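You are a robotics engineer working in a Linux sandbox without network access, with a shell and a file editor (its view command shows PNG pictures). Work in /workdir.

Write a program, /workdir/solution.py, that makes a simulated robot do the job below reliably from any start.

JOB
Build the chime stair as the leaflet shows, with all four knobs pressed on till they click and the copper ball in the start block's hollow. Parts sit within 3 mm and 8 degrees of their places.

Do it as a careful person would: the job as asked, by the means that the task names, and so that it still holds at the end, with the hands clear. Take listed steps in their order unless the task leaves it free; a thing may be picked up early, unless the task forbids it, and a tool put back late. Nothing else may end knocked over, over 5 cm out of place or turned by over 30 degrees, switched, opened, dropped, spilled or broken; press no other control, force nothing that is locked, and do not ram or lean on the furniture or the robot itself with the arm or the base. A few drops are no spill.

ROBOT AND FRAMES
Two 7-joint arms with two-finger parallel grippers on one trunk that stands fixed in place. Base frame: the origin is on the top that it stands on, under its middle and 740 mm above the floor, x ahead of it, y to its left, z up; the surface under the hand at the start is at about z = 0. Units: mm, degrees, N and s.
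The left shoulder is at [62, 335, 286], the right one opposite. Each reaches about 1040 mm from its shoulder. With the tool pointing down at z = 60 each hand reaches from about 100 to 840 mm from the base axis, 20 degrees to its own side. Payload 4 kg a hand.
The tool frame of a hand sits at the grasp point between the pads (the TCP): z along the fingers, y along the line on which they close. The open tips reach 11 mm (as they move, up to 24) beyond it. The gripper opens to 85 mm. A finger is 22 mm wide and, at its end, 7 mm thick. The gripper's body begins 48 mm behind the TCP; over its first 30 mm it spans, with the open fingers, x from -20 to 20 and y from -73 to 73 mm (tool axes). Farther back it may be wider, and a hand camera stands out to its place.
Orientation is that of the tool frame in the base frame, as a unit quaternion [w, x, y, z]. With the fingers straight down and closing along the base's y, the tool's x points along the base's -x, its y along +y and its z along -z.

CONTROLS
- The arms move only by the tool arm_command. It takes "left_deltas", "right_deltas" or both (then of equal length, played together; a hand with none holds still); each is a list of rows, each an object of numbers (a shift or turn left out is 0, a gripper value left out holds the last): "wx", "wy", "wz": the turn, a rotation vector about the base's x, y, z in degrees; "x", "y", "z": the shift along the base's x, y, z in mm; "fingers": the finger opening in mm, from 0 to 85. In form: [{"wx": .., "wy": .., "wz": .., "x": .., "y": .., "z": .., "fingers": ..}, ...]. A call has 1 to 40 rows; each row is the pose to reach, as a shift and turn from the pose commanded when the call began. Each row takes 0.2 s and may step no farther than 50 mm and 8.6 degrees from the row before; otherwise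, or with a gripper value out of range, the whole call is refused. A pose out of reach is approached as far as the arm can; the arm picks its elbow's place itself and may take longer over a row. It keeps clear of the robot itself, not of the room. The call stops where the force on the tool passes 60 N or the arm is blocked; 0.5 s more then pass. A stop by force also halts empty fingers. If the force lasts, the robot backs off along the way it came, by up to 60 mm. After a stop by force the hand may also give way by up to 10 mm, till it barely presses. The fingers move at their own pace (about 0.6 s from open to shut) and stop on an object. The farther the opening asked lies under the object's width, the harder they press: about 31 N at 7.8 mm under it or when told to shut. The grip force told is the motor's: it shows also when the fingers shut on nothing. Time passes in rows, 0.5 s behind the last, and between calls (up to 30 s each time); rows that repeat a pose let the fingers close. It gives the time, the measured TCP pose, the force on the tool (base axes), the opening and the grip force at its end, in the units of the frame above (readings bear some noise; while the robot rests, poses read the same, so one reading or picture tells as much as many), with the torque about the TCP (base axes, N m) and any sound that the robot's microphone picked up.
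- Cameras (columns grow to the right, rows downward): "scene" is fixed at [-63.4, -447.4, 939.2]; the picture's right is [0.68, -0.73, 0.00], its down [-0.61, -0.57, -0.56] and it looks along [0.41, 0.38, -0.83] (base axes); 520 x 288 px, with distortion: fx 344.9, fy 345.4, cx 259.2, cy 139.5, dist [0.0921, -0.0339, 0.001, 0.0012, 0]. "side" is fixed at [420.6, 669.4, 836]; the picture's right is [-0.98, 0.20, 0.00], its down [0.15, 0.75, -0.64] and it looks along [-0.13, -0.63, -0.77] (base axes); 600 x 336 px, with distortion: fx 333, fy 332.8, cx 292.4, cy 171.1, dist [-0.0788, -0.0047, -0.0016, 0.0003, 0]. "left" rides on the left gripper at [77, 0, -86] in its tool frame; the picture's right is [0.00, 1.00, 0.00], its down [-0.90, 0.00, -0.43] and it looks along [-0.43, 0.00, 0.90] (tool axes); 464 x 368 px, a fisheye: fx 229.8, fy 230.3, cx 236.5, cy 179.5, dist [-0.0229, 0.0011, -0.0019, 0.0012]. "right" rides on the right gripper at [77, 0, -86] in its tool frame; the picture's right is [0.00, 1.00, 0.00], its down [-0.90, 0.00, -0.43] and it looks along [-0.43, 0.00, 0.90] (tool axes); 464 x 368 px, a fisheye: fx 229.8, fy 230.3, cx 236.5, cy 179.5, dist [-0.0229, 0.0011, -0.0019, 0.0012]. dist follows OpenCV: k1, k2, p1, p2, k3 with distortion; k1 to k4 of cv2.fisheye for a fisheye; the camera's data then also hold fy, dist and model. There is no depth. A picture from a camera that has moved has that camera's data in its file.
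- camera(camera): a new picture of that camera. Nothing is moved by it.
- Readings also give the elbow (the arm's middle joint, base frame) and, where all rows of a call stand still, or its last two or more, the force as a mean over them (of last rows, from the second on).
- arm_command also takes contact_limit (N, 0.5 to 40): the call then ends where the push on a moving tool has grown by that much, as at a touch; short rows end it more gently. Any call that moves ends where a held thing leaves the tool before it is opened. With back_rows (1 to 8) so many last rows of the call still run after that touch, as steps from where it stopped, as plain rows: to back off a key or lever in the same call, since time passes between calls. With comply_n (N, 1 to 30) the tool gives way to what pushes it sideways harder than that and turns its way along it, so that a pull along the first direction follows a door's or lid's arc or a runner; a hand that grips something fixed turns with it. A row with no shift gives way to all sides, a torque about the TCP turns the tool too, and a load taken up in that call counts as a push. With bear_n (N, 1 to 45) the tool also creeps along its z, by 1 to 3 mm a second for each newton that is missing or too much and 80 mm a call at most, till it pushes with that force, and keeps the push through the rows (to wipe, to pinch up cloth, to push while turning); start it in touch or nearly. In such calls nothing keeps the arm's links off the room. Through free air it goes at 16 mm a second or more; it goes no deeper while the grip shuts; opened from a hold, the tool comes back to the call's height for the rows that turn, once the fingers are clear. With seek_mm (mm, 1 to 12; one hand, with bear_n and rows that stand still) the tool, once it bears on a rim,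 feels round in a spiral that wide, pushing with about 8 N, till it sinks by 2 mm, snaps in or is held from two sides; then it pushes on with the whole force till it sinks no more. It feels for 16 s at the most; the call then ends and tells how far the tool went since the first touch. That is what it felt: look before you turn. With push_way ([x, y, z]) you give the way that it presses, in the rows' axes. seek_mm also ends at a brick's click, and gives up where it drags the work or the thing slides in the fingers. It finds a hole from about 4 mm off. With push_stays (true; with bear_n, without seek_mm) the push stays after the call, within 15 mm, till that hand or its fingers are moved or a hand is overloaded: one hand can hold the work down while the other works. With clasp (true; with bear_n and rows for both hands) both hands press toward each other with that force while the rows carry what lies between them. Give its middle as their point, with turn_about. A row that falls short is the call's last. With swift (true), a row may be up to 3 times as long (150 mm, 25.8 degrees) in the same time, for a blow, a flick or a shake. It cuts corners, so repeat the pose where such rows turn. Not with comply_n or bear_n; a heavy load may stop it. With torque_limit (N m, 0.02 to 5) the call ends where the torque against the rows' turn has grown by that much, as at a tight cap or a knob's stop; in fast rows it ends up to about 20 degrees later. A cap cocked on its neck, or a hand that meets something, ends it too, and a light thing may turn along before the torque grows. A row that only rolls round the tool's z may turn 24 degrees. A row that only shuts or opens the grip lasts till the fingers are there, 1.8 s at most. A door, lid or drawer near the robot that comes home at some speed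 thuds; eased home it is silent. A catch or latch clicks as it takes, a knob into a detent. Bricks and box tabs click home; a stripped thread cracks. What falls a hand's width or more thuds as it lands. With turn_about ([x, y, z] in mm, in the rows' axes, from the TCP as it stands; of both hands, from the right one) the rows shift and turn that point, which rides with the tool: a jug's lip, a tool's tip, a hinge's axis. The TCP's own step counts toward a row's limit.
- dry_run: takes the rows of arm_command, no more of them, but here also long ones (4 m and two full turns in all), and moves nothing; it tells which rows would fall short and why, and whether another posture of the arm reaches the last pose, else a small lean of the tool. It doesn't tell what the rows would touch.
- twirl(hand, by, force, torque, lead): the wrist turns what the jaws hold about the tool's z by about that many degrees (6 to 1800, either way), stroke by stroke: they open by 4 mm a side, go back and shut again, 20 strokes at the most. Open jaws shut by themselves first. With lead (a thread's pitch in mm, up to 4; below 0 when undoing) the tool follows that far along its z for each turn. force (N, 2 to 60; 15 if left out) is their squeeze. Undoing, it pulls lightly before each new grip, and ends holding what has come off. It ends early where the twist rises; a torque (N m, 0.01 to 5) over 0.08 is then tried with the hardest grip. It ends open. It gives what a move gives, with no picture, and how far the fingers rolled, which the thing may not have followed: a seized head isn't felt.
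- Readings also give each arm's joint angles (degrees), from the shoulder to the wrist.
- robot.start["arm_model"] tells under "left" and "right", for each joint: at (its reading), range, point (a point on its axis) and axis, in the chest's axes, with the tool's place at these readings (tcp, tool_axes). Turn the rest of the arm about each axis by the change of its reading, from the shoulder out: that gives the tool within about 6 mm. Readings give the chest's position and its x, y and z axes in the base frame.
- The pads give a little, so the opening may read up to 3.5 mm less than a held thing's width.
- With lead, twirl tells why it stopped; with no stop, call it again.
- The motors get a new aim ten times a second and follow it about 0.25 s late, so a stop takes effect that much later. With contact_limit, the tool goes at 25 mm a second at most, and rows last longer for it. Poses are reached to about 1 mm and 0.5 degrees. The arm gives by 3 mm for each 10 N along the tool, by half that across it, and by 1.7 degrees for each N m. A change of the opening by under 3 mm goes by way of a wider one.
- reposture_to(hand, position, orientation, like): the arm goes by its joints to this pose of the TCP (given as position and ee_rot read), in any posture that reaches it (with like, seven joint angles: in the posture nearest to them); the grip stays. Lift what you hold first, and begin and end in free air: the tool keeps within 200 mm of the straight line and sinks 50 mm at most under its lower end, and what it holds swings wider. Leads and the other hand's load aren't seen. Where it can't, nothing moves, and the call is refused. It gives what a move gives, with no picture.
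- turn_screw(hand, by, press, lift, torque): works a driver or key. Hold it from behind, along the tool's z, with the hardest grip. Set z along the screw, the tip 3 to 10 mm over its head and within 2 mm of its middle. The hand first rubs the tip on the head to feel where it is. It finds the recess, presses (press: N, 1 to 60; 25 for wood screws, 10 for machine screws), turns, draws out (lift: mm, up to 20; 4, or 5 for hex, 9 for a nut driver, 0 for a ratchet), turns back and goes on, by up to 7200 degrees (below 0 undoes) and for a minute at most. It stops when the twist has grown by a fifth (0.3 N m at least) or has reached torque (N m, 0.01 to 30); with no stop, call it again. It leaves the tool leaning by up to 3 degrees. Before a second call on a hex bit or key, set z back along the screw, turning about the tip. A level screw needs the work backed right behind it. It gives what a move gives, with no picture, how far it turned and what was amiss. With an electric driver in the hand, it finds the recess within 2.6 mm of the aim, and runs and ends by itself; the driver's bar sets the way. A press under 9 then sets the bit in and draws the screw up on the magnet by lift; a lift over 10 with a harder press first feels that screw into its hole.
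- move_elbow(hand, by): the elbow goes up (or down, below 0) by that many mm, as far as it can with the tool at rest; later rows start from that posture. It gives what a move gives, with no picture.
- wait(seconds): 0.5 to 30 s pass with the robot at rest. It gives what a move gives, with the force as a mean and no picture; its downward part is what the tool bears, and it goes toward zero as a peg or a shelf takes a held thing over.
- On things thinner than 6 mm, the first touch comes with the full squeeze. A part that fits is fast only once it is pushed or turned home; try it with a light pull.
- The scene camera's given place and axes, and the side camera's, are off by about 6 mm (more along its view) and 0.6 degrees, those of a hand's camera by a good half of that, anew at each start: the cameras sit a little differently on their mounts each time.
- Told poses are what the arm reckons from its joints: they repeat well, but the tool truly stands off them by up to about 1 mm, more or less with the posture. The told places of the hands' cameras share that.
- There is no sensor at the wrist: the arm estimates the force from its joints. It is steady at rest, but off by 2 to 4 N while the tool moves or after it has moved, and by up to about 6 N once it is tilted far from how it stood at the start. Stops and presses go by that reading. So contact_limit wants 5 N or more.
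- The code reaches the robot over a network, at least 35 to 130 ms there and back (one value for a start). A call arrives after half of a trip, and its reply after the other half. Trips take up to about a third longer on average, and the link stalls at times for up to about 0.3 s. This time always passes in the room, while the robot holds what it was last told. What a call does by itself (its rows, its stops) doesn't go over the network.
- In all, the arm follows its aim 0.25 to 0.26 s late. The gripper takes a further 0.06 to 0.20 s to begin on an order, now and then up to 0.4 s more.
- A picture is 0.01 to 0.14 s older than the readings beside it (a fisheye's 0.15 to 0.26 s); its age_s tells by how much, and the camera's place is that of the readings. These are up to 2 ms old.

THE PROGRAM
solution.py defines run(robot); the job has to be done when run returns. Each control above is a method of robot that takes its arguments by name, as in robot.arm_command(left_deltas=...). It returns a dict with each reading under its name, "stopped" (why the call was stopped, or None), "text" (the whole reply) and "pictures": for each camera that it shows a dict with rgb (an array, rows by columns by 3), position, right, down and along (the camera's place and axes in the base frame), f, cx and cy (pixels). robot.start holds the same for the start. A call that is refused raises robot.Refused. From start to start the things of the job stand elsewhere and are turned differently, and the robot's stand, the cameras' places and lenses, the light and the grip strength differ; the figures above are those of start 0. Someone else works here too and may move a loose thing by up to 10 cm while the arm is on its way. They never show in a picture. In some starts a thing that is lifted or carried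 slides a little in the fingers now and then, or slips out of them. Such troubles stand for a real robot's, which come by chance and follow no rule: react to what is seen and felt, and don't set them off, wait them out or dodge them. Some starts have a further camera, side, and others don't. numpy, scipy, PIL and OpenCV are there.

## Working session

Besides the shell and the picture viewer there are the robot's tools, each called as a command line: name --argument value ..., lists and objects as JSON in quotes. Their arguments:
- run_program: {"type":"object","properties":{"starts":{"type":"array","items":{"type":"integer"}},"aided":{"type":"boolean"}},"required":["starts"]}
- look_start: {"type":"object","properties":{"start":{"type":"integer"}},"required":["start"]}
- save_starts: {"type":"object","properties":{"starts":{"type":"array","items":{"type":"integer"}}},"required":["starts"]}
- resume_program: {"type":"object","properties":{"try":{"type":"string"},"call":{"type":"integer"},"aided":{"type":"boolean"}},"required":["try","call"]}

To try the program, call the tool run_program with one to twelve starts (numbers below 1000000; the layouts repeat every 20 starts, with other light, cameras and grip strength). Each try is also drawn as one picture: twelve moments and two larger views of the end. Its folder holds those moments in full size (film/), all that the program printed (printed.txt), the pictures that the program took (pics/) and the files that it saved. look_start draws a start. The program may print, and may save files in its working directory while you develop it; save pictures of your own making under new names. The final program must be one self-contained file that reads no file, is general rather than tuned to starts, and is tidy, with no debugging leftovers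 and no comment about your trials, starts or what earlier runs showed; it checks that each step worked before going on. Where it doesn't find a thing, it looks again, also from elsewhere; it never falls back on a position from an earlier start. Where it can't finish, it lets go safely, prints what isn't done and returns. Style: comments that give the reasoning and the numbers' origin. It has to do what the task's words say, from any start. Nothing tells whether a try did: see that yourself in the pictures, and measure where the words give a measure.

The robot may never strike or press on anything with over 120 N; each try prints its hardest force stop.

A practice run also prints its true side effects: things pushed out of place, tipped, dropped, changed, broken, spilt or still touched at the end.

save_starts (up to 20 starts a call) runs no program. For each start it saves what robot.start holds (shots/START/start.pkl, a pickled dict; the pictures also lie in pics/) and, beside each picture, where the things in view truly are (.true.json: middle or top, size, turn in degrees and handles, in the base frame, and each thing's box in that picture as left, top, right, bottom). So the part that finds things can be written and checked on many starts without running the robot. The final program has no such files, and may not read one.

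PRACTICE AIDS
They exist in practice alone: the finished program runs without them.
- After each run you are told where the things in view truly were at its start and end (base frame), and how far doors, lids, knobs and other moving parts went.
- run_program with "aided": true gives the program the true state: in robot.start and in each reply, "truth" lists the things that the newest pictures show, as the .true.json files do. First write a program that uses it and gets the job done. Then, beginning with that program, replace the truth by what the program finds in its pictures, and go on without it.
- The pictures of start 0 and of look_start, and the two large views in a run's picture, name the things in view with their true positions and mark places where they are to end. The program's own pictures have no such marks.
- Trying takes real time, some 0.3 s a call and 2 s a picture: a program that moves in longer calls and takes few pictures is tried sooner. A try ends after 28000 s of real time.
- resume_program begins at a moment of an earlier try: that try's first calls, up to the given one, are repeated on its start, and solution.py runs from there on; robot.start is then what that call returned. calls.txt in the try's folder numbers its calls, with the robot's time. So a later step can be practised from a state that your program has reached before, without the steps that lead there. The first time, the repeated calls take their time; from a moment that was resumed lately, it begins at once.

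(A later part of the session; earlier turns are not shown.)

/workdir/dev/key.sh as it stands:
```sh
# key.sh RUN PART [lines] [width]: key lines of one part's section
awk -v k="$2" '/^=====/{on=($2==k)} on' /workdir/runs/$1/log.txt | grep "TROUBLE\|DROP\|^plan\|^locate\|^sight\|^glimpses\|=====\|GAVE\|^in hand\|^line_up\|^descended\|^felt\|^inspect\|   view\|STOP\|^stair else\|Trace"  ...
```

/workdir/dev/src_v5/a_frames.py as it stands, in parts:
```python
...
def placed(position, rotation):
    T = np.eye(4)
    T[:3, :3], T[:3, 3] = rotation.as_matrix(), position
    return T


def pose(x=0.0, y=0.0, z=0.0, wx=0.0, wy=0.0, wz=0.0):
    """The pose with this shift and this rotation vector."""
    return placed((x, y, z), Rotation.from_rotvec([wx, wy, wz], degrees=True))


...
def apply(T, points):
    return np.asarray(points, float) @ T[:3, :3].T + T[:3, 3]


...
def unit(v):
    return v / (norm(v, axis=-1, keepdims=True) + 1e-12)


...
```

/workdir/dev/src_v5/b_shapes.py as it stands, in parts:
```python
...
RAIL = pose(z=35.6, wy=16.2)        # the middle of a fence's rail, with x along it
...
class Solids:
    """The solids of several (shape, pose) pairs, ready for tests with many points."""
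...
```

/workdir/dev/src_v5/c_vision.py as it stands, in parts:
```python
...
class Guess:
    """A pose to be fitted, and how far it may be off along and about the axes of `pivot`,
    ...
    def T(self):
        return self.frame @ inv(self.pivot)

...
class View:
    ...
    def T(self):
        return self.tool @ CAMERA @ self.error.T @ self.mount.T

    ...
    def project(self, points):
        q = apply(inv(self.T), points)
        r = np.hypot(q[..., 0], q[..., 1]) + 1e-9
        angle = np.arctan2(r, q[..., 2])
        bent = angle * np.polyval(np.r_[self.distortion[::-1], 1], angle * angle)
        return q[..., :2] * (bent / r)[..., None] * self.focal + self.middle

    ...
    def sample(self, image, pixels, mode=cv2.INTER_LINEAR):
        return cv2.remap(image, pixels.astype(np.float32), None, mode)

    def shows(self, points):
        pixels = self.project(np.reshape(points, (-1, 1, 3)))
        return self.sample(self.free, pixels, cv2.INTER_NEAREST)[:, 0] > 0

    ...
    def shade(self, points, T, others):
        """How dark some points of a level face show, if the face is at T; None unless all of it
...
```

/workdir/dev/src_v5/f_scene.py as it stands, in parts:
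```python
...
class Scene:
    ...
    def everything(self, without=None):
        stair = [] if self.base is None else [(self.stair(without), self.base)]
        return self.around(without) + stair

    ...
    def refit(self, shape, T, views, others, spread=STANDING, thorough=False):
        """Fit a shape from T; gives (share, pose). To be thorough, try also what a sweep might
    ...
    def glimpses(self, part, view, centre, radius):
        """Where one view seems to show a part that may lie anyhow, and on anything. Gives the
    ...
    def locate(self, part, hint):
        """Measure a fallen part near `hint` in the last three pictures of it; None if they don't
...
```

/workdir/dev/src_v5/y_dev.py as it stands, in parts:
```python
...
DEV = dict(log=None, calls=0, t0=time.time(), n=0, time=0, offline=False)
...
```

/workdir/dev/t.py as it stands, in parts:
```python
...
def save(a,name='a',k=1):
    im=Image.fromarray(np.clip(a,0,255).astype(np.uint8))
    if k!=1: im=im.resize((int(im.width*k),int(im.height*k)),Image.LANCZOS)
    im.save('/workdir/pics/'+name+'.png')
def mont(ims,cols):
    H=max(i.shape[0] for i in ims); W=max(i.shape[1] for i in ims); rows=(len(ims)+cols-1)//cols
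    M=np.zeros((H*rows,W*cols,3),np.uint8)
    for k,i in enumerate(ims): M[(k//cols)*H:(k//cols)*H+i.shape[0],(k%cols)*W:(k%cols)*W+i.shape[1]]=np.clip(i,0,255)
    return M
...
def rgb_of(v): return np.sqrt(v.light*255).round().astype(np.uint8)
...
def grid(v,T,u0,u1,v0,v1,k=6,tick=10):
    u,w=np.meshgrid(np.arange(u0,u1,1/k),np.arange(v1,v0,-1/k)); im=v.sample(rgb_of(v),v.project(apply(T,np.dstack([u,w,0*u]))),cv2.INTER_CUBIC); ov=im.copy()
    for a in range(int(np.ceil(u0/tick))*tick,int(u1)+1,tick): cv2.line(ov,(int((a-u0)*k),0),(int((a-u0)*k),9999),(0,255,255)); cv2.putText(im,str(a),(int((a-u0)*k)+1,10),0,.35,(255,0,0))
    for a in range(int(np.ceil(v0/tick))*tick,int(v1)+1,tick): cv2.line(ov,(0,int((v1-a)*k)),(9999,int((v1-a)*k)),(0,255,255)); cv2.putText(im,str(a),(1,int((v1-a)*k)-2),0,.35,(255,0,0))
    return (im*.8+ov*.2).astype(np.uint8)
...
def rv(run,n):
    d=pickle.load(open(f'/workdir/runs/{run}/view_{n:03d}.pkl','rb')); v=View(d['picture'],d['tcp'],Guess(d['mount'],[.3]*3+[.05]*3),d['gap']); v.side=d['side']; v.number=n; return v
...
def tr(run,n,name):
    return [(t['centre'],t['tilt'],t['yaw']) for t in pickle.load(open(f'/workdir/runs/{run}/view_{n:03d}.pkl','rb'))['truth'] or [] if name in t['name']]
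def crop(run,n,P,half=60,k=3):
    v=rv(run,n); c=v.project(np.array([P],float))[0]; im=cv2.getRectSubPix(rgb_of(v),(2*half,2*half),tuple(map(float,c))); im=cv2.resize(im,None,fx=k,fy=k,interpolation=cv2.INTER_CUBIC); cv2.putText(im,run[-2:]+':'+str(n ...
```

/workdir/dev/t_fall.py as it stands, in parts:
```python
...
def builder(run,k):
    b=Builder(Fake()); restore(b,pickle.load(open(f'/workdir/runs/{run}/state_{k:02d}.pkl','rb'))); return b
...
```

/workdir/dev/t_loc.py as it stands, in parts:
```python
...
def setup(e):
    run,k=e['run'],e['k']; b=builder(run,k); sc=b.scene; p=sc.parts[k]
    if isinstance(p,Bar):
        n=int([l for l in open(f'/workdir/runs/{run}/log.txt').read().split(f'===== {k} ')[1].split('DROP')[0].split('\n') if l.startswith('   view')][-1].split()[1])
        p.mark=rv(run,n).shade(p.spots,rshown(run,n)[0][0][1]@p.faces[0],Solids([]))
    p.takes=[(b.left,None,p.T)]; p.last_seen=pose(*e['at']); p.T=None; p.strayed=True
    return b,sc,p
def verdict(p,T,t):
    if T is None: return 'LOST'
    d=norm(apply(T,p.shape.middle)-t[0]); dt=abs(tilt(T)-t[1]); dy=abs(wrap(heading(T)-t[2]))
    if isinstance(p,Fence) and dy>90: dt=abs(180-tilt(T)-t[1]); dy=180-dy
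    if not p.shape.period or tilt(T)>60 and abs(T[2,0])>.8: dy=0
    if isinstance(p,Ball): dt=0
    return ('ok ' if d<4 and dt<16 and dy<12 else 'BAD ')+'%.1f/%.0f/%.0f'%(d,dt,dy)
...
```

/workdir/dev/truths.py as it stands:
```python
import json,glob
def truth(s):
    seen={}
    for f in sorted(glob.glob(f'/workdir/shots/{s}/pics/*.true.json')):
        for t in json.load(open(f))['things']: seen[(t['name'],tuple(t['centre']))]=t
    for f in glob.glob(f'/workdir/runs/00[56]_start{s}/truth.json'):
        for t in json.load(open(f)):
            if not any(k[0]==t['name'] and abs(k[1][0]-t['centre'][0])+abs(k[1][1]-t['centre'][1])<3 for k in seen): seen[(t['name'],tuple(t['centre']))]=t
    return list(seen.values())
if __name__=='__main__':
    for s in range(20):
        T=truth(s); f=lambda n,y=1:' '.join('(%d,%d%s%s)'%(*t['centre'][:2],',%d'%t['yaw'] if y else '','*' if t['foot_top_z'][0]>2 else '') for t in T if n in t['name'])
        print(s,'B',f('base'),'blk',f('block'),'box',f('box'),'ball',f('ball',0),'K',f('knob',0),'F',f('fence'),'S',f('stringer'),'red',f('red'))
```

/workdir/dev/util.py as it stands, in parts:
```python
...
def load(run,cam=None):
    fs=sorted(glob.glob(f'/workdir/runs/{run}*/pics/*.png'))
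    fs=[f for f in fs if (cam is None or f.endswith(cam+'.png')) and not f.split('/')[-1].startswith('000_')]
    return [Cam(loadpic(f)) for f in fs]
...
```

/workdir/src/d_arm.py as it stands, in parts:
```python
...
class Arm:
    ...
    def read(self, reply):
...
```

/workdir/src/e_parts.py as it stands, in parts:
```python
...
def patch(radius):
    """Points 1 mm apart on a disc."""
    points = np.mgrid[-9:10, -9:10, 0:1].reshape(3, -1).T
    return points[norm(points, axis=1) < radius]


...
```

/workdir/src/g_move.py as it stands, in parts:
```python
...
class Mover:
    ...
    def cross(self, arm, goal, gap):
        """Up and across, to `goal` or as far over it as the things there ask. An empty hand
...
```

```bash
cd /workdir; export OMP_NUM_THREADS=1 OPENBLAS_NUM_THREADS=1; sed -i "1s/.*/exec(open('\/workdir\/dev\/t_loc.py').read().rsplit('if __name__',1)[0])/" /tmp/roll.py; time python3 /tmp/roll.py
```

```text
384 1464
5 2 all   70   59*  48   57   68   65   59   50   65   67   57   41   56   66   62   52   59   72 
5 2 eyes  44   65   26   17   31   28   46   22   35   38   33   33   20   25   21   31   22   44 
5 2 mark 112  118   21   -8    3   11   10   -3   93   93   28   28   -2    1    6   -9   21  117 
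5 4 all   79   73*  59*  57   64   73   62   48   67   70   58   53   60   71   63   47   60   76 
5 4 eyes  54   44   53   17   20   36   43   26   26   41   36   41   20   28   16   22   23   42 
5 4 mark 163  116  122  -31    3   12   10  -20  112  133   72   65    1    1    5  -15   39  144 
10 2 all   79*  74*  56*  60   70   67   53   55   72   76   72   49   61   72   74   59   51   76*
10 2 eyes  57   54   45   27   47   45   38   43   50   51   51   40   32   42   56   45   41   57 
10 2 mark 111  103   54   -4    3    5    4   53  102  110   99   30   -8    2    0    0   39  101 
10 4 all   79*  78*  56*  57   75   74   58   59   69   75   74   50   60   75   73   63   61   74*
10 4 eyes  61   61   45   22   37   52   43   33   40   51   54   38   28   39   53   47   38   46 
10 4 mark 189  207  128  -26    3    5    0   45  169  184  187   50  -22    2    2  -23   46  176 
10 5 all   85*  71*  54   74   81   74   56   64   82   83   67   45   67   77   69   41   68   84*
10 5 eyes  70   56   53   50   60   37   32   37   63   66   51   44   30   54   50   40   47   71 
10 5 mark 212  223  214    3    3    2  -12  165  206  205  190  203    2    2    2  106  184  211 
19 2 all   79*  73*  53   49   62   62   57   45   66   64   56   48   51   62   58   55   51   75*
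19 2 eyes  64   49   39   35   34   35   36   19   36   34   31   29   38   33   27   32   38   74 
19 2 mark   0    9   17    3    2   12    9    4    1    2   -2  -24  -25  -18  -18  -18   -4   11 
19 4 all   74*  70*  65   55   52   58   67   58   38   65   73   61   49   57   60   64   52   61 
19 4 eyes  58   41   38   34   31   28   42   38   26   31   34   32   29   35   23   31   32   41 
19 4 mark  21    2   30    6  -17  -13   15   11  -15    2    3   38   17   -5   14  -40  -43   37 
19 5 all   79*  74*  66   60   67   67   67   54   50   69   68   41   60   71   63   57   57   76 
19 5 eyes  52   47   35   35   29   27   42   45   26   26   19   24   33   40   22   20   37   47 
19 5 mark  22   92   79   -6  -37   15   52   63   28    2    3  -13  -11  -45  -56  -37   -4   31 
39 2 all   86*  77*  62   54   67   71   56   52   71   75   62   43   59   73   74   57   55   80 
39 2 eyes  70   61   44   31   35   41   36   30   40   44   37   42   40   46   47   36   34   52 
39 2 mark   3   14    5  -20  -15   -6  -10  -21    1    2  -10  -11    0    0   -9  -11  -27    3 
39 4 all   84*  76*  55   55   68   62   62   50   62   72   64   55   61   70   68   56   53   79*
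39 4 eyes  70   56   31   29   38   35   34   22   38   41   35   34   46   39   36   26   30   64 
39 4 mark  18    2   -7  -24   -1    2   20   -9    8    7  -16   -8    9    7    2    0  -33   19 
39 5 all   66   64   53   49   74   76   64   51   56   66   63   39   56   80*  83*  77   45   53 
39 5 eyes  34   33   33   28   37   34   29   30   39   31   30   28   36   61   56   44   30   32 
39 5 mark  71   51   20   -4    3    2  -10   -6    6    3  -14  -17  -13   14    2    2  -24  -27 
58 2 all   59   60   56   56   63   55   47   61   71   68   60*  53   61   64   57   42   54   57 
58 2 eyes  19   44   23   17   25   23   31   30   39   35   27   31   28   35   34   28   18   22 
58 2 mark  36   32   11  -23  -10  -14   -8   -9    1    2   34   34  -34  -13  -31    8    1    6 
58 4 all   69*  63*  56   59   52   55   47   55   49   63   63   60   56   55   54   55   62   59*
58 4 eyes  43   48   19   26   29   30   26   27   24   34   38   24   30   35   27   34   36   41 
58 4 mark  42   68  -31  -23  -32  -29  -14  -16   21   25    6   -6   19  -22  -25   -9   -9    2 
58 5 all   78*  71*  36   57   63   60   43   49   63   69   63   44   61   66   62   50   57   74*
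58 5 eyes  50   37   23   30   34   35   32   32   29   30   33   21   38   36   33   29   36   43 
58 5 mark   2   78   49  -52  -44  -48  -24   38   30    2    1  -14  -11  -47  -33   -8  -16    2 
62 2 all   78*  66*  49   61   70   71   48   54   73   70   63   42   67   73   69   48   68   78*
62 2 eyes  69   64   27   33   53   41   36   36   53   49   45   30   41   50   41   26   42   59 
62 2 mark 141  136   -4  -10    0    9    0   47  118  122   95  -17   -2    2   -1  -36  100  144 
62 4 all   71   68   40   63   76   69   43   59   78*  81*  78*  50   57   72   74   53   61   66 
62 4 eyes  45   36   28   23   36   26   20   26   50   61   54   20   18   34   40   31   26   39 
62 4 mark 231  132  -13   -8    2    7   -9   48  149  151  175  -21  -20    2    7   -5   -9  142 
62 5 all   71   67   24   56   67   67   46   50   71*  75*  68*  33   52   69   69   52   53   67 
62 5 eyes  49   41   35   25   32   28   16   19   43   59   42   34   19   33   42   30   26   38 
62 5 mark 244  169  133  -32   -8   -8  -28  -28   47  186  181  129   -1   -8   -8  -48   37  224 
63 2 all   83   82   56   46   69   73   56   34   69*  71*  66*  26   52   72   69   45   46   83 
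63 2 eyes  65   63   17   17   40   39   26   18   41   47   39   28   27   35   40   17   18   66 
63 2 mark 229  228   24    7    2    2   18  -92   17   50   42  -61   -3    2    2  -101  -33  226 
63 4 all   77   74   45   47   71   71   49   46   71*  85*  79*  25   48   70   69   50   48   77 
63 4 eyes  55   49   20   19   40   32   20   19   44   72   60   24   19   34   34   23   21   54 
63 4 mark 260  253   84  -18    2    2  -91  -111  206  263  251  -64  -12    2    2  -162   38  260 
63 5 all   86*  86*  47   50   70   69   56   28   71   79   75   48   53   74   76   52   51   85*
63 5 eyes  70   71   27   25   37   39   33   26   42   56   50   18   24   40   42   17   28   72 
63 5 mark 190  191  118   -6    2    2  -56  -42  206  208  211  -54  -50    2    2  -35   42  188 
real	1m20.639s
user	1m20.400s
sys	0m0.093s
```

```bash
cd /workdir; export OMP_NUM_THREADS=1 OPENBLAS_NUM_THREADS=1; bash dev/key.sh 015_start75 12 70 130 | tail -42; python3 - <<'E'
exec(open('dev/t.py').read())
for n in (119,128,129,130,131): print(n,tr('015_start75',n,'fence'),rv('015_start75',n).eye)
ims=[crop('015_start75',n,(300,-62,14),110,1.9) for n in (129,130,131)]
save(mont(ims,3))
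E
```

```text
descended [-0.89 -0.48 24.46 0.13 0.05 -0.28]
v111 line_up 0.77 load [0.28 -0.13 -0.13 0.05 0.26 -0.13] off [-1.1 -0.71 24.14 -0.25 0.08 -0.16]
 #682 t1342/2214 r [224.7 127.4 128.2] F [0. 2.1 1.7] gap 8.0  STOP stopped in row 6 (right hand): LIMIT; the 
descended [1.28 -0.01 24.07 -0.07 -0.03 -0.02]
v112 line_up 0.72 load [0.32 -0.12 -0.1 0.05 0.24 -0.16] off [1.07 -0.35 24.55 0.22 -0. -0.04]
 #687 t1348/2232 r [223.1 127.3 128.2] F [0.9 0.3 1.3] gap 8.0  STOP stopped in row 5 (right hand): LIMIT; the 
descended [-0.53 -0.99 24.4 0.02 0.18 0.44]
v113 line_up 0.73 load [0.29 -0.13 -0.11 0.05 0.25 -0.16] off [-0.2 -0.63 24.34 -0.04 0.03 0.42]
 #692 t1353/2248 r [224.2 129.1 127.7] F [0.1 1.9 1.9] gap 8.0  STOP stopped in row 5 (right hand): LIMIT; the 
descended [0.1 0.97 23.85 -0.11 0.03 0.01]
v114 line_up 0.71 load [0.12 -0.12 -0.1 0.07 0.2 -0.14] off [0.17 1.26 23.44 -0.47 -0.03 -0.11]
 #700 t1362/2272 r [220.3 129.1 123.9] F [1.5 2.2 1.3] gap 8.0  STOP stopped in row 9 (right hand): LIMIT; the 
descended [-3.66 0.66 19.65 0.14 0.31 0.1]
v115 line_up 0.76 load [0.06 -0.15 -0.05 0.03 0.07 -0.09] off [-3.03 0.58 20.55 0.54 0.02 -0.25]
 #708 t1371/2297 r [224.6 128.4 124.9] F [-0.1 2.3 0.6] gap 8.0  STOP stopped in row 8 (right hand): LIMIT; the 
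descended [1.33 1.09 20.94 0.26 0.06 0.49]
TROUBLE fence it would not go in
 #717 t1385/2323 r [292.9 -47.1 34.1] F [1.1 1.8 1.5] gap 8.0  STOP stopped in row 17 (right hand): LIMIT; the 
plan fence right 15.2 [-13.44 -0. 59.74 0. 180. 0.] (180, 0, 4.5) None
v116 locate fence 0.86 [306.02 -62.41 14.36] 18 STD
sight fence 1.0 [-0.2 0.31 0.02 -0.02 -0.04 -0.05] [312.29 -71.29 -19.47 -9.32 -15.82 -48.15]
v117 locate fence 0.87 [306.12 -62.93 11.73] 19 ANY
sight fence 1.0 [0.53 -0.86 -2.88 -1.13 -1.58 0.28] [312.48 -72.95 -22.02 -11.08 -16.81 -47.94]
TROUBLE fence the fingers have no room
plan fence right 48.1 [-13.44 -0. 59.74 0. 180. 0.] (180, 0, 4.5) None
v118 locate fence 0.86 [306.11 -62.93 11.35] 20 STD
sight fence 1.0 [-0.04 -0.01 -0.1 0.01 0.01 0.01] [312.47 -72.96 -22.13 -11.07 -16.8 -47.93]
v119 locate fence 0.84 [306.12 -63. 11.43] 20 STD
sight fence 1.0 [0.12 -0.05 0.09 -0.02 -0.04 -0.01] [312.49 -73.05 -22. -11.11 -16.83 -47.95]
v120 line_up 0.71 load [-0.36 -0.19 0.09 0.05 -0.18 -0.19] off [-0.33 0.19 45.78 -0.06 0.05 -0.12]
v121 line_up 0.68 load [-0.33 -0.26 0.09 0.04 -0.16 -0.14] off [-0.12 0.03 28.07 0.1 0.16 -0.01]
 #752 t1449/2441 r [222.8 128.2 124.8] F [2.3 0.4 0.3] gap 8.0  STOP stopped in row 6 (right hand): LIMIT; the 
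descended [-0.12 0.35 21. 0.03 0.06 -0.03]
v122 line_up 0.74 load [-0.25 -0.26 0.13 0.01 -0.23 -0.11] off [-0.13 0.12 20.72 0.1 0.18 -0.]
 #760 t1458/2459 r [223.3 129. 124.8] F [0.6 2.2 1.9] gap 8.0  STOP stopped in row 7 (right hand): LIMIT; the 
descended [0.19 0.97 20.72 0.02 0.2 -0.01]
v123 line_up 0.73 load [-0.37 -0.24 0.08 0.03 -0.16 -0.12] off [-0.33 -0.08 20.99 -0.15 -0.21 0.08]
 #768 t1467/2475 r [221.7 128.6 124.4] F [0.8 1.8 0.4] gap 8.0  STOP stopped in row 8 (right hand): LIMIT; the 
descended [-1.34 0.06 19.99 0.08 0.18 -0.03]
v124 line_up 0.73 load [-0.27 -0.24 0.12 0.02 -0.21 -0.11] off [-1.03 -0.09 20.13 -0.08 0.25 -0.05]
 #776 t1476/2493 r [223.1 128.4 124.9] F [0.7 0.9 0.3] gap 8.0  STOP stopped in row 8 (right hand): LIMIT; the 
descended [0.5 0.65 20.58 0.34 0.1 -0.12]
119 [([225.0, 93.0, 80.0], 0, -17.0), ([303.0, -60.0, 14.0], 167, -49.0), ([365.0, -210.0, 37.0], 0, -90.0)] [231.26  33.7  115.31]
128 [([227.0, 92.0, 80.0], 0, -17.0), ([230.0, 126.0, 100.0], 147, -17.0)] [147.77 153.6  207.76]
129 [([226.0, 93.0, 80.0], 0, -17.0), ([300.0, -62.0, 14.0], 167, -51.0)] [232.64  35.35 223.13]
130 [([226.0, 93.0, 80.0], 0, -17.0), ([300.0, -62.0, 14.0], 167, -51.0), ([363.0, -213.0, 37.0], 0, -89.0)] [231.48  33.41 114.07]
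131 [([226.0, 93.0, 80.0], 0, -17.0), ([300.0, -62.0, 14.0], 167, -51.0)] [ 422.82 -197.7   253.92]
```

View /workdir/pics/a.png

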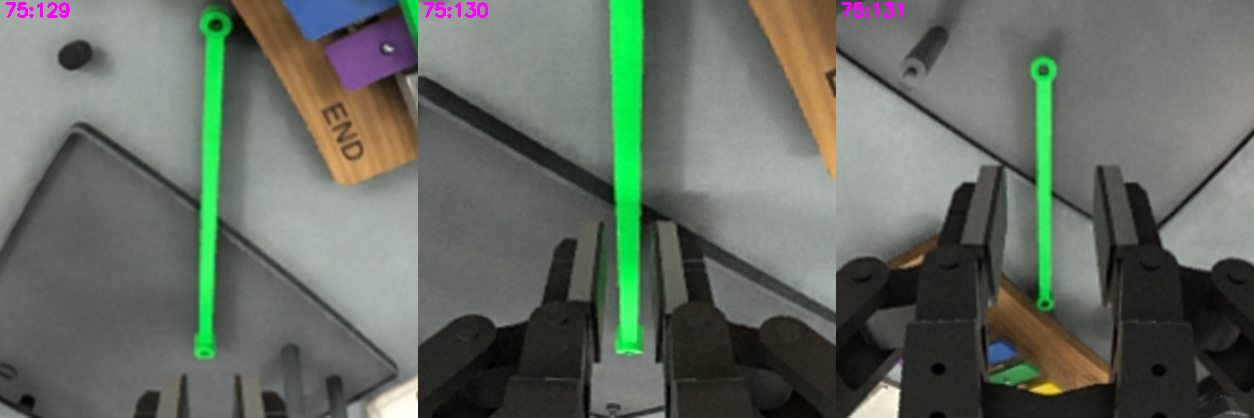

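```bash
cd /workdir; export OMP_NUM_THREADS=1 OPENBLAS_NUM_THREADS=1; cat > /tmp/mk.py <<'E'
exec(open('/workdir/dev/t_loc.py').read().rsplit('if __name__',1)[0])
DEV['offline']=True
for i in (5,9,10,19,39,58,61,62):
    e=EP[i]; b,sc,p=setup(e); V=[rv(e['run'],n) for n in e['views'][:5]]; t=e['truth']
    G=sc.glimpses(p,V[0],np.array(t[0]),45); T=G[0][1]; others=sc.everything(p); solids=Solids(others)
    p.views=V[:2]; T=sc.locate(p,T)
    print(i,t)
    for roll in range(0,360,90):
        S=T@RAIL@pose(wx=roll)@inv(RAIL); s,S=sc.refit(p.shape,S,V,others,(4,4,4,4,4,4)); out=[]
        for view,face in itertools.product(V,p.faces):
            shades=[view.shade(p.spots+shift,S@face,solids) for shift in patch(1.5)]
            if all(x is not None for x in shades):
                mark=p.mark-p.mark.mean(); c=np.array(shades)@mark; j=c.argmax(); st=c[j]/(mark@mark); cor=c[j]/norm(mark)/norm(shades[j])
                out.append('%.2f/%.1f/%d'%(st,cor,norm(view.eye-(S@face)[:3,3])))
        print('   ',roll,'%.2f'%s,verdict(p,S,t),' '.join(out))
E
time python3 /tmp/mk.py
```

```text
5 ([321.0, -30.0, 73.0], 3, -91.0)
    0 0.80 BAD 5.0/11/4 0.54/0.8/247 0.88/0.8/235 0.91/0.9/315 0.45/0.8/222 0.51/0.9/175
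    90 0.73 BAD 6.1/69/15 
    180 0.72 BAD 6.6/145/3 0.54/0.8/246 0.86/0.8/236 0.48/0.6/315 0.43/0.8/222 0.48/0.8/174
    270 0.78 BAD 4.9/98/17 0.20/0.7/316
9 ([392.0, -378.0, 13.0], 17, -79.0)
    0 0.78 ok 2.6/0/1 0.61/0.8/338 1.07/0.9/279 0.78/0.9/341 0.95/0.9/324 0.90/0.9/263 1.04/0.9/247 0.52/0.7/303 1.27/0.9/233 0.95/0.9/136
    90 0.72 BAD 3.7/77/14 0.17/0.5/328 0.20/0.5/263
    180 0.73 BAD 3.3/147/3 0.65/0.8/338 1.07/0.9/279 0.76/0.9/342 0.75/0.8/324 0.82/0.8/263 0.87/0.8/247 0.56/0.8/303 1.24/0.9/232 0.93/0.8/135
    270 0.74 BAD 3.6/70/18 0.15/0.5/341 0.21/0.5/251
10 ([440.0, -144.0, 9.0], 17, -84.0)
    0 0.84 ok 1.5/2/1 0.77/0.9/339 0.99/0.9/287 0.80/0.9/344 0.97/0.9/332 1.16/0.9/241 1.17/0.9/244 1.21/0.9/242
    90 0.78 BAD 3.8/64/18 0.20/0.6/347
    180 0.78 BAD 2.8/145/5 0.74/0.8/341 0.95/0.9/285 0.77/0.9/346 0.97/0.9/330 1.12/0.9/239 1.17/0.9/247 1.24/0.9/244
    270 0.78 BAD 3.8/84/14 
19 ([267.0, -168.0, 49.0], 86, -109.0)
    0 0.78 ok 2.3/8/0 0.27/0.7/235 0.12/0.7/316 0.39/0.7/202
    90 0.67 BAD 2.5/66/15 0.33/0.6/259 -0.05/-0.3/287 0.29/0.7/232 0.01/0.1/315 0.16/0.7/202 0.06/0.2/188 -0.01/-0.0/156
    180 0.70 BAD 3.6/3/33 
    270 0.65 BAD 4.0/72/20 -0.21/-0.3/259 0.12/0.4/285 -0.01/-0.1/230 0.19/0.7/312 0.02/0.1/198 0.52/0.5/189 0.54/0.5/158
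39 ([314.0, -79.0, 14.0], 88, -159.0)
    0 0.84 ok 2.4/4/0 0.25/0.8/245 0.36/0.7/319
    90 0.70 BAD 3.1/74/14 0.07/0.3/299 -0.10/-0.3/299 0.13/0.6/277 0.46/0.6/368 0.12/0.4/243 0.05/0.2/318 0.02/0.0/252 0.76/0.6/180
    180 0.77 BAD 3.1/17/32 0.17/0.5/244
    270 0.71 BAD 2.7/71/19 0.12/0.7/299 0.07/0.3/300 0.12/0.4/275 0.15/0.6/367 0.18/0.7/241 0.19/0.8/317 0.19/0.8/252 0.11/0.4/178
58 ([275.0, -31.0, 73.0], 86, -161.0)
    0 0.65 BAD 3.3/7/33 0.76/0.7/268 0.25/0.6/178 0.42/0.7/337
    90 0.60 BAD 3.8/56/22 0.16/0.5/185 -0.02/-0.1/298 0.13/0.4/262 0.01/0.1/225 0.22/0.4/175 -0.02/-0.1/173
    180 0.68 ok 2.3/13/0 
    270 0.60 BAD 3.5/77/15 0.16/0.4/184 0.07/0.4/296 -0.04/-0.2/263 -0.01/-0.0/223 0.02/0.0/172 0.13/0.5/337 0.03/0.1/169 0.07/0.3/335
61 ([240.0, 75.0, 72.0], 4, -22.0)
    0 0.77 ok 1.0/0/1 1.25/0.9/256 0.38/0.8/248 1.14/0.9/278 1.11/0.9/241 0.28/0.7/169 0.16/0.5/128 0.54/0.8/142 0.77/0.8/271
    90 0.66 BAD 4.3/87/16 0.19/0.6/276
    180 0.70 BAD 3.1/143/2 1.09/0.8/258 0.36/0.8/246 1.01/0.8/276 0.47/0.4/242 0.28/0.7/167 0.15/0.4/126 0.50/0.7/144
    270 0.68 BAD 4.4/81/18 0.24/0.6/275
62 ([303.0, -60.0, 14.0], 167, -49.0)
    0 0.75 ok 1.2/0/1 1.00/0.9/335 1.08/0.9/269 0.94/0.9/351 0.91/0.9/304 1.16/0.9/264 0.80/0.8/217 0.77/0.8/195 0.47/0.8/290
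    90 0.73 BAD 3.5/82/17 0.19/0.7/305
    180 0.69 BAD 3.3/149/1 0.64/0.7/334 1.09/0.9/272 0.66/0.7/349 0.88/0.8/306 0.94/0.7/263 0.85/0.8/219 0.86/0.7/196 0.81/0.8/193 0.37/0.7/291
    270 0.73 BAD 3.6/78/16 0.04/0.1/350 0.07/0.3/307
real	0m36.286s
user	0m36.069s
sys	0m0.088s
```

```bash
cd /workdir; export OMP_NUM_THREADS=1 OPENBLAS_NUM_THREADS=1; for a in "61 11" "64 11" "64 12" "69 11" "75 11"; do set -- $a; echo "== $a"; bash dev/key.sh 015_start$1 $2 90 110 | grep -v "locate\|^sight\|STOP\|glimps" | tail -n +6 | head -14; done; python3 - <<'E'
exec(open('dev/t.py').read())
for r,ns in (('61',(92,93,94)),('64',(77,78,79,91,92,93,94,95)),('69',(144,145,146,147,148)),('75',(95,96,97))):
    for n in ns: print(r,n,tr('015_start'+r,n,'fence'))
E
```

```text
== 61 11
TROUBLE fence dropped on purpose
plan fence left 6.8 [10.03 0. 44.45 178.46 0. 23.49] (0, 15, 14) None
v93 line_up 0.93 load [-0.26 -0.28 -0.13 -0.02 0.21 -0.07] off [-1.29 0.18 44.12 -0.12 0.33 0.26]
v94 line_up 0.93 load [-0.26 -0.25 -0.13 -0. 0.18 -0.09] off [0.06 -0.19 28.32 0.19 -0.14 -0.24]
descended [0.04 -0.11 22. 0.12 -0.25 0.19]
v95 line_up 0.94 load [-0.26 -0.17 -0.14 -0.07 0.17 -0.2] off [-0.06 -0.29 21.73 0.14 -0.31 0.13]
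descended [-0.37 0.26 22.12 -0.2 0.19 -0.01]
v96 line_up 0.93 load [-0.23 -0.2 -0.12 -0.09 0.15 -0.22] off [0.47 0.56 22.16 -0.07 0.07 -0.07]
descended [1.77 -0.1 22.71 0.07 -0.17 -0.11]
v97 line_up 0.93 load [-0.2 -0.21 -0.12 -0.02 0.15 -0.13] off [1.85 -0.23 23.09 0.27 -0.21 -0.03]
descended [-1.06 0.1 9.24 -0.07 0.54 0.02]
felt [0.64 -0.69 -0.02] [0.6 -1.7 3.]
v98 inspect fence 0.87 [-0.92 -0.19 -0.02 0. 0. 0.09]
== 64 11
TROUBLE fence dropped on purpose
plan fence right 1.6 [8.09 4.98 62.68 -135.85 -110.38 29.46] None [376.89 -405.97 -18.35 -2.72 -20.66 -77.4] D
TROUBLE fence it lies otherwise than it seemed
plan fence right 9.0 [18.07 0. 48.95 178.46 -0. -23.49] (0, -15, 9.5) None
v78 line_up 0.92 load [-0.08 -0.36 -0.21 -0.03 0.46 0.06] off [-1.09 -0.06 44.1 -0.02 0.45 0.33]
v79 line_up 0.9 load [-0.02 -0.38 -0.19 -0.02 0.36 0.06] off [0.32 -0. 27.78 -0.17 -0.13 0.33]
descended [0.38 0.52 3.95 0.26 -0.21 -0.17]
felt [0.02 -0.24 -0.23] [0. 0.5 1.3]
v80 inspect fence 0.86 [-0.54 0.21 0.13 0. 0.01 -0.01]
== 64 12
TROUBLE fence dropped on purpose
plan fence right 10.1 [18.07 0. 48.95 178.46 -0. -23.49] (0, -15, 9.5) None
TROUBLE fence it lies otherwise than it seemed
plan fence right 7.7 [-29.11 0. 24.44 24.63 -0. 178.31] (12, 0, 0, 0) meeting [457.57 54.83 145.79 -45.15 85.2
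TROUBLE fence it lies otherwise than it seemed
plan fence right 12.7 [-8.82 -0. 56.76 -0. -165. -0.] (180, 15, 9.5) None
TROUBLE fence it lies otherwise than it seemed
plan fence left 9.0 [18.07 0. 48.95 178.46 -0. -23.49] (0, -15, 9.5) None
TROUBLE fence it lies otherwise than it seemed
plan fence left 6.6 [18.77 -0. 10.53 -0. 16.14 0.] (24, 180, 0, 0) meeting [460. 35.15 205.02 63.3 63.3 -72.91
TROUBLE fence it lies otherwise than it seemed
plan fence left 10.9 [13.44 0. 51.93 180. 0. 0.] (0, 0, 4.5) None
v92 line_up 0.89 load [0.07 -0.5 -0.05 -0.04 0.02 -0.05] off [0.29 -0.64 50.72 -0.11 -0.19 -0.2]
v93 line_up 0.91 load [0.08 -0.47 -0.04 -0.04 0.02 -0.08] off [-0.04 0.33 27.44 0.02 0.33 0.35]
== 69 11
TROUBLE fence dropped on purpose
plan fence right 7.5 [47.56 18.83 21.78 18.47 -119.42 118.99] (33, 0, 0, 0) meeting [471.98 158.03 64.82 14.52
TROUBLE fence it lies otherwise than it seemed
plan fence right 7.0 [18.37 0. 10.65 27.25 -0. 177.93] (24, 0, 0, 0) meeting [457.31 -35.09 205.35 -44.38 84.6
TROUBLE fence it lies otherwise than it seemed
plan fence left 8.8 [70.02 18.84 15.26 89.38 12.93 -12.5] (39, 180, 0, 0) meeting [380.11 25.09 124.88 44.96 -
v145 in hand 0.85 [0.27 1.05 1.2 -0.19 -0.99 -0.87]
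v146 in hand 0.89 [-0.05 -0.21 -0.3 -0.36 0.33 0.13]
v147 line_up 0.93 load [0.23 -0.24 -0.09 -0.01 0.04 -0.01] off [-0.07 0.27 43.93 -0.04 0.16 -0.01]
v148 line_up 0.93 load [0.27 -0.18 -0.1 -0.01 0.05 -0.08] off [0.15 0.43 27.93 0.04 0.19 -0.14]
descended [-0.2 0.32 8.99 0.46 -0.45 0.26]
felt [0.49 0.94 -0.01] [-1.5 -1.7 1.4]
v149 inspect fence 0.87 [-0.43 -0.2 0.06 0. 0. 0.22]
== 75 11
TROUBLE fence dropped on purpose
plan fence right 8.8 [18.07 0. 48.95 178.46 -0. -23.49] (0, -15, 9.5) None
TROUBLE fence the fingers have no room
plan fence left 36.4 [-13.44 -0. 59.74 0. 180. 0.] (180, 0, 4.5) None
v96 line_up 0.9 load [-0.15 -0.28 -0.14 -0.01 0.25 -0.04] off [0.03 -1.15 43.55 -0.09 -0.41 -0.9]
v97 line_up 0.91 load [-0.14 -0.3 -0.15 -0.02 0.17 0.01] off [-0.29 0.13 27.73 0.19 0.09 0.24]
descended [0.48 -0.62 0.9 -0.03 -0.21 0.17]
felt [-0.14 -0.01 0.39] [0.2 0.1 0.5]
v98 inspect fence 0.82 [-0.49 -0.33 0.12 0. -0.02 0.11]
61 92 [([321.0, -30.0, 73.0], 3, -91.0), ([481.0, -310.0, 46.0], 0, -90.0)]
61 93 [([311.0, -6.0, 119.0], 1, -90.0), ([481.0, -310.0, 46.0], 0, -90.0)]
61 94 [([310.0, -7.0, 103.0], 2, -91.0), ([481.0, -310.0, 46.0], 0, -90.0)]
64 77 [([392.0, -378.0, 13.0], 17, -79.0), ([481.0, -410.0, 46.0], 0, -90.0)]
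64 78 [([305.0, -104.0, 121.0], 1, -90.0), ([481.0, -410.0, 46.0], 0, -90.0)]
64 79 [([305.0, -105.0, 105.0], 0, -90.0), ([481.0, -410.0, 46.0], 0, -90.0)]
64 91 [([304.0, -105.0, 80.0], 0, -90.0), ([440.0, -144.0, 9.0], 17, -84.0)]
64 92 [([304.0, -105.0, 80.0], 0, -90.0), ([336.0, -106.0, 130.0], 1, -91.0), ([365.0, -410.0, 37.0], 0, -90.0)]
64 93 [([304.0, -105.0, 80.0], 0, -90.0), ([337.0, -106.0, 107.0], 1, -90.0), ([365.0, -410.0, 37.0], 0, -90.0)]
64 94 [([304.0, -105.0, 80.0], 0, -90.0), ([336.0, -105.0, 80.0], 0, -90.0)]
64 95 [([304.0, -105.0, 80.0], 0, -90.0), ([336.0, -105.0, 80.0], 0, -90.0)]
69 144 [([314.0, -79.0, 14.0], 88, -159.0), ([481.0, -210.0, 46.0], 0, -90.0)]
69 145 [([380.0, 2.0, 152.0], 44, -1.0), ([481.0, -210.0, 46.0], 0, -90.0)]
69 146 [([380.0, 2.0, 152.0], 44, -1.0), ([481.0, -210.0, 46.0], 0, -90.0)]
69 147 [([236.0, 115.0, 123.0], 1, 150.0), ([481.0, -210.0, 46.0], 0, -90.0)]
69 148 [([236.0, 115.0, 106.0], 1, 150.0), ([481.0, -210.0, 46.0], 0, -90.0)]
75 95 [([240.0, 75.0, 72.0], 4, -22.0), ([481.0, -210.0, 46.0], 0, -90.0)]
75 96 [([226.0, 92.0, 122.0], 1, -17.0), ([481.0, -210.0, 46.0], 0, -90.0)]
75 97 [([226.0, 93.0, 107.0], 1, -16.0), ([481.0, -210.0, 46.0], 0, -90.0)]
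```

```bash
cd /workdir; export OMP_NUM_THREADS=1 OPENBLAS_NUM_THREADS=1; python3 - <<'E'
exec(open('dev/t.py').read())
ims=[]
for r,n,P in (('69',145,(380,2,152)),('69',146,(380,2,152)),('65',100,(267,-168,49)),('74',95,(275,-31,73)),('61',90,(321,-30,73)),('61',92,(321,-30,73))):
    v=rv('015_start'+r,n); im=rgb_of(v).astype(float)
    g=(im[...,1]>1.5*im[...,0])&(im[...,1]>1.3*im[...,2])
    L=im.sum(2); lo,hi=np.percentile(L[g],[2,98]); im2=im.copy(); im2[g]=np.clip((L[g]-lo)/(hi-lo),0,1)[:,None]*np.array([0,255,0])+[0,0,60]
    c=v.project(np.array([P],float))[0]; x=cv2.getRectSubPix(im2.astype(np.uint8),(200,200),tuple(map(float,c))); ims.append(cv2.resize(x,None,fx=2,fy=2,interpolation=cv2.INTER_CUBIC))
save(mont(ims,3))
E
```

```text
(no output)
```

View /workdir/pics/a.png

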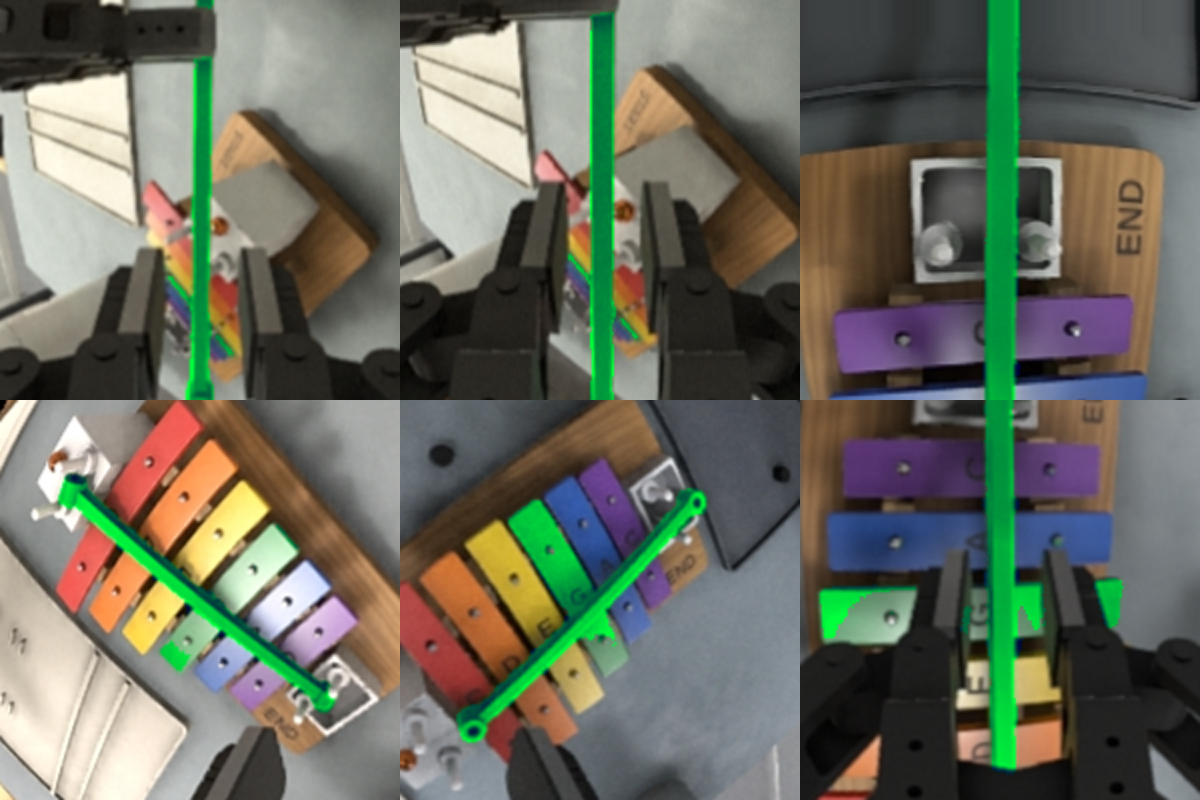

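```bash
cd /workdir; export OMP_NUM_THREADS=1 OPENBLAS_NUM_THREADS=1; cat > /tmp/w.py <<'E'
exec(open('/workdir/dev/t_fall.py').read().split("cases=")[0])
rows=[]
for run in ('015_start61','015_start64','015_start66','015_start69','015_start75'):
    b=builder(run,11); sc=b.scene
    import os
    n0=pickle.load(open(f'/workdir/runs/{run}/state_11.pkl','rb'))['n']
    for n in range(1,n0+3):
        v=rv(run,n)
        if n<12: v.mount=Guess(b.left.mount.T if v.side=='left' else b.right.mount.T,[.1]*6)
        for p in sc.parts[11:13]:
            R=p.T@RAIL; e=apply(inv(R),v.eye); d=norm(e)
            if d>330 or not v.shows(apply(R,[[-60,0,0],[60,0,0]])).all(): continue
            ws=[]
            for x in range(-60,61,10):
                s=unit((e-[x,0,0])*[0,1,1]); a=np.cross(X,s); t=np.arange(-12,12,.1)
                pts=apply(R,np.array([x,0,0])+t[:,None]*a); px=v.project(pts[None]); c=v.sample(v.light,px)[0]; g=c[:,1]-(c[:,0]+c[:,2])/2
                if v.shows(pts).all() and g.max()>30 and max(g[0],g[-1])<.15*g.max(): ws.append((g>g.max()/2).sum()*.1)
            if len(ws)>6: rows.append((round(math.degrees(math.atan2(abs(e[1]),e[2]))),round(float(np.median(ws)),1),round(d)))
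rows.sort()
for a in range(0,90,8):
    r=[x[1] for x in rows if a<=x[0]<a+8]
    if r: print(a,len(r),np.median(r),'square would be %.1f'%(8*(math.cos(math.radians(a+4))+math.sin(math.radians(a+4)))))
E
time python3 /tmp/w.py
```

```text
0 11 8.1 square would be 8.5
8 5 8.5 square would be 9.5
16 7 8.8 square would be 10.3
24 3 7.3 square would be 10.8
32 1 7.6 square would be 11.2
40 4 6.85 square would be 11.3
real	0m2.515s
user	0m1.967s
sys	0m0.447s
```

```bash
cd /workdir; export OMP_NUM_THREADS=1 OPENBLAS_NUM_THREADS=1; cat > /tmp/w.py <<'E'
exec(open('/workdir/dev/t_fall.py').read().split("cases=")[0])
ims=[]
for run in sorted(glob.glob('/workdir/runs/015_*')):
    run=run.split('/')[-1]
    import os
    if not os.path.exists(f'/workdir/runs/{run}/state_11.pkl'): continue
    b=builder(run,11); sc=b.scene
    n0=pickle.load(open(f'/workdir/runs/{run}/state_11.pkl','rb'))['n']
    for n in range(12,n0+3):
        v=rv(run,n)
        for p in sc.parts[11:13]:
            R=p.T@RAIL; e=apply(inv(R),v.eye); d=norm(e[1:]); a=math.degrees(math.atan2(abs(e[1]),e[2]))
            if d>260 or a<25 or not v.shows(apply(R,[[-60,0,0],[60,0,0]])).all(): continue
            s=unit(e*[0,1,1]); F=R@placed((0,0,0),Rotation.from_matrix(np.array([X,np.cross(s,X),s]).T))
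            im=grid(v,F,-115,115,-14,14,k=4,tick=400); cv2.putText(im,'%d deg %d mm'%(a,d),(300,14),0,.5,(255,0,255),1); ims.append((d,im))
ims.sort(key=by_first); print(len(ims)); save(mont([i for _,i in ims[:7]],1))
E
time python3 /tmp/w.py
```

```text
56
real	0m4.974s
user	0m4.006s
sys	0m0.859s
```

View /workdir/pics/a.png

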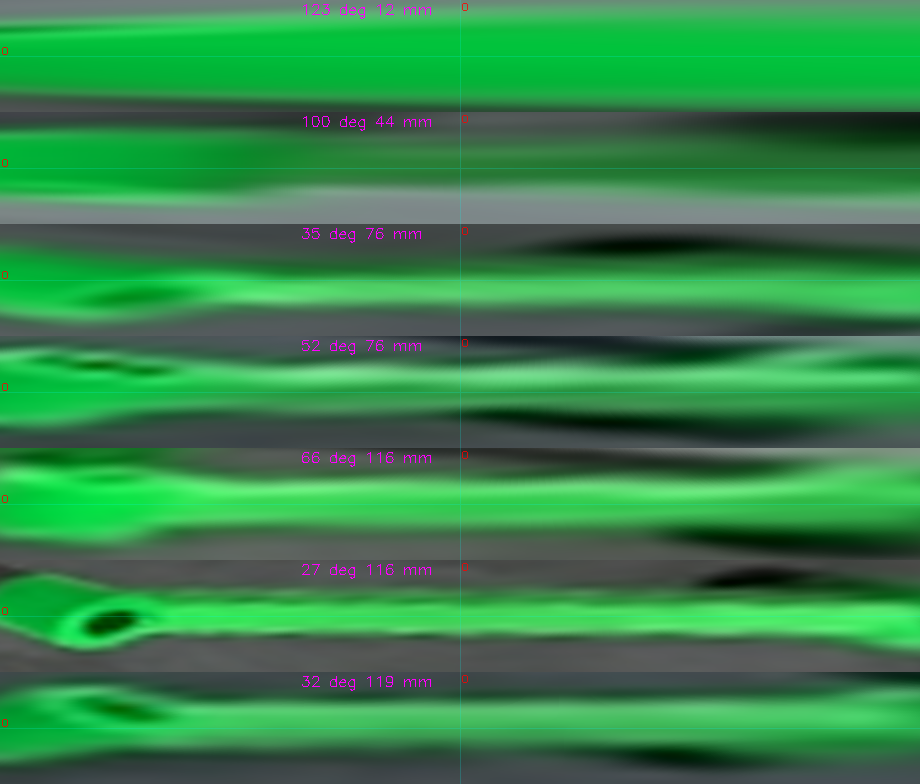

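```bash
cd /workdir; export OMP_NUM_THREADS=1 OPENBLAS_NUM_THREADS=1; sed -i 's/d=norm(e\[1:\]);/d=norm(e);/; s/range(12,n0+3)/range(1,n0+3)/; s/if d>260 or a<25/if d>330 or a<28 or abs(e[0])>130/' /tmp/w.py; python3 /tmp/w.py
```

```text
8
```

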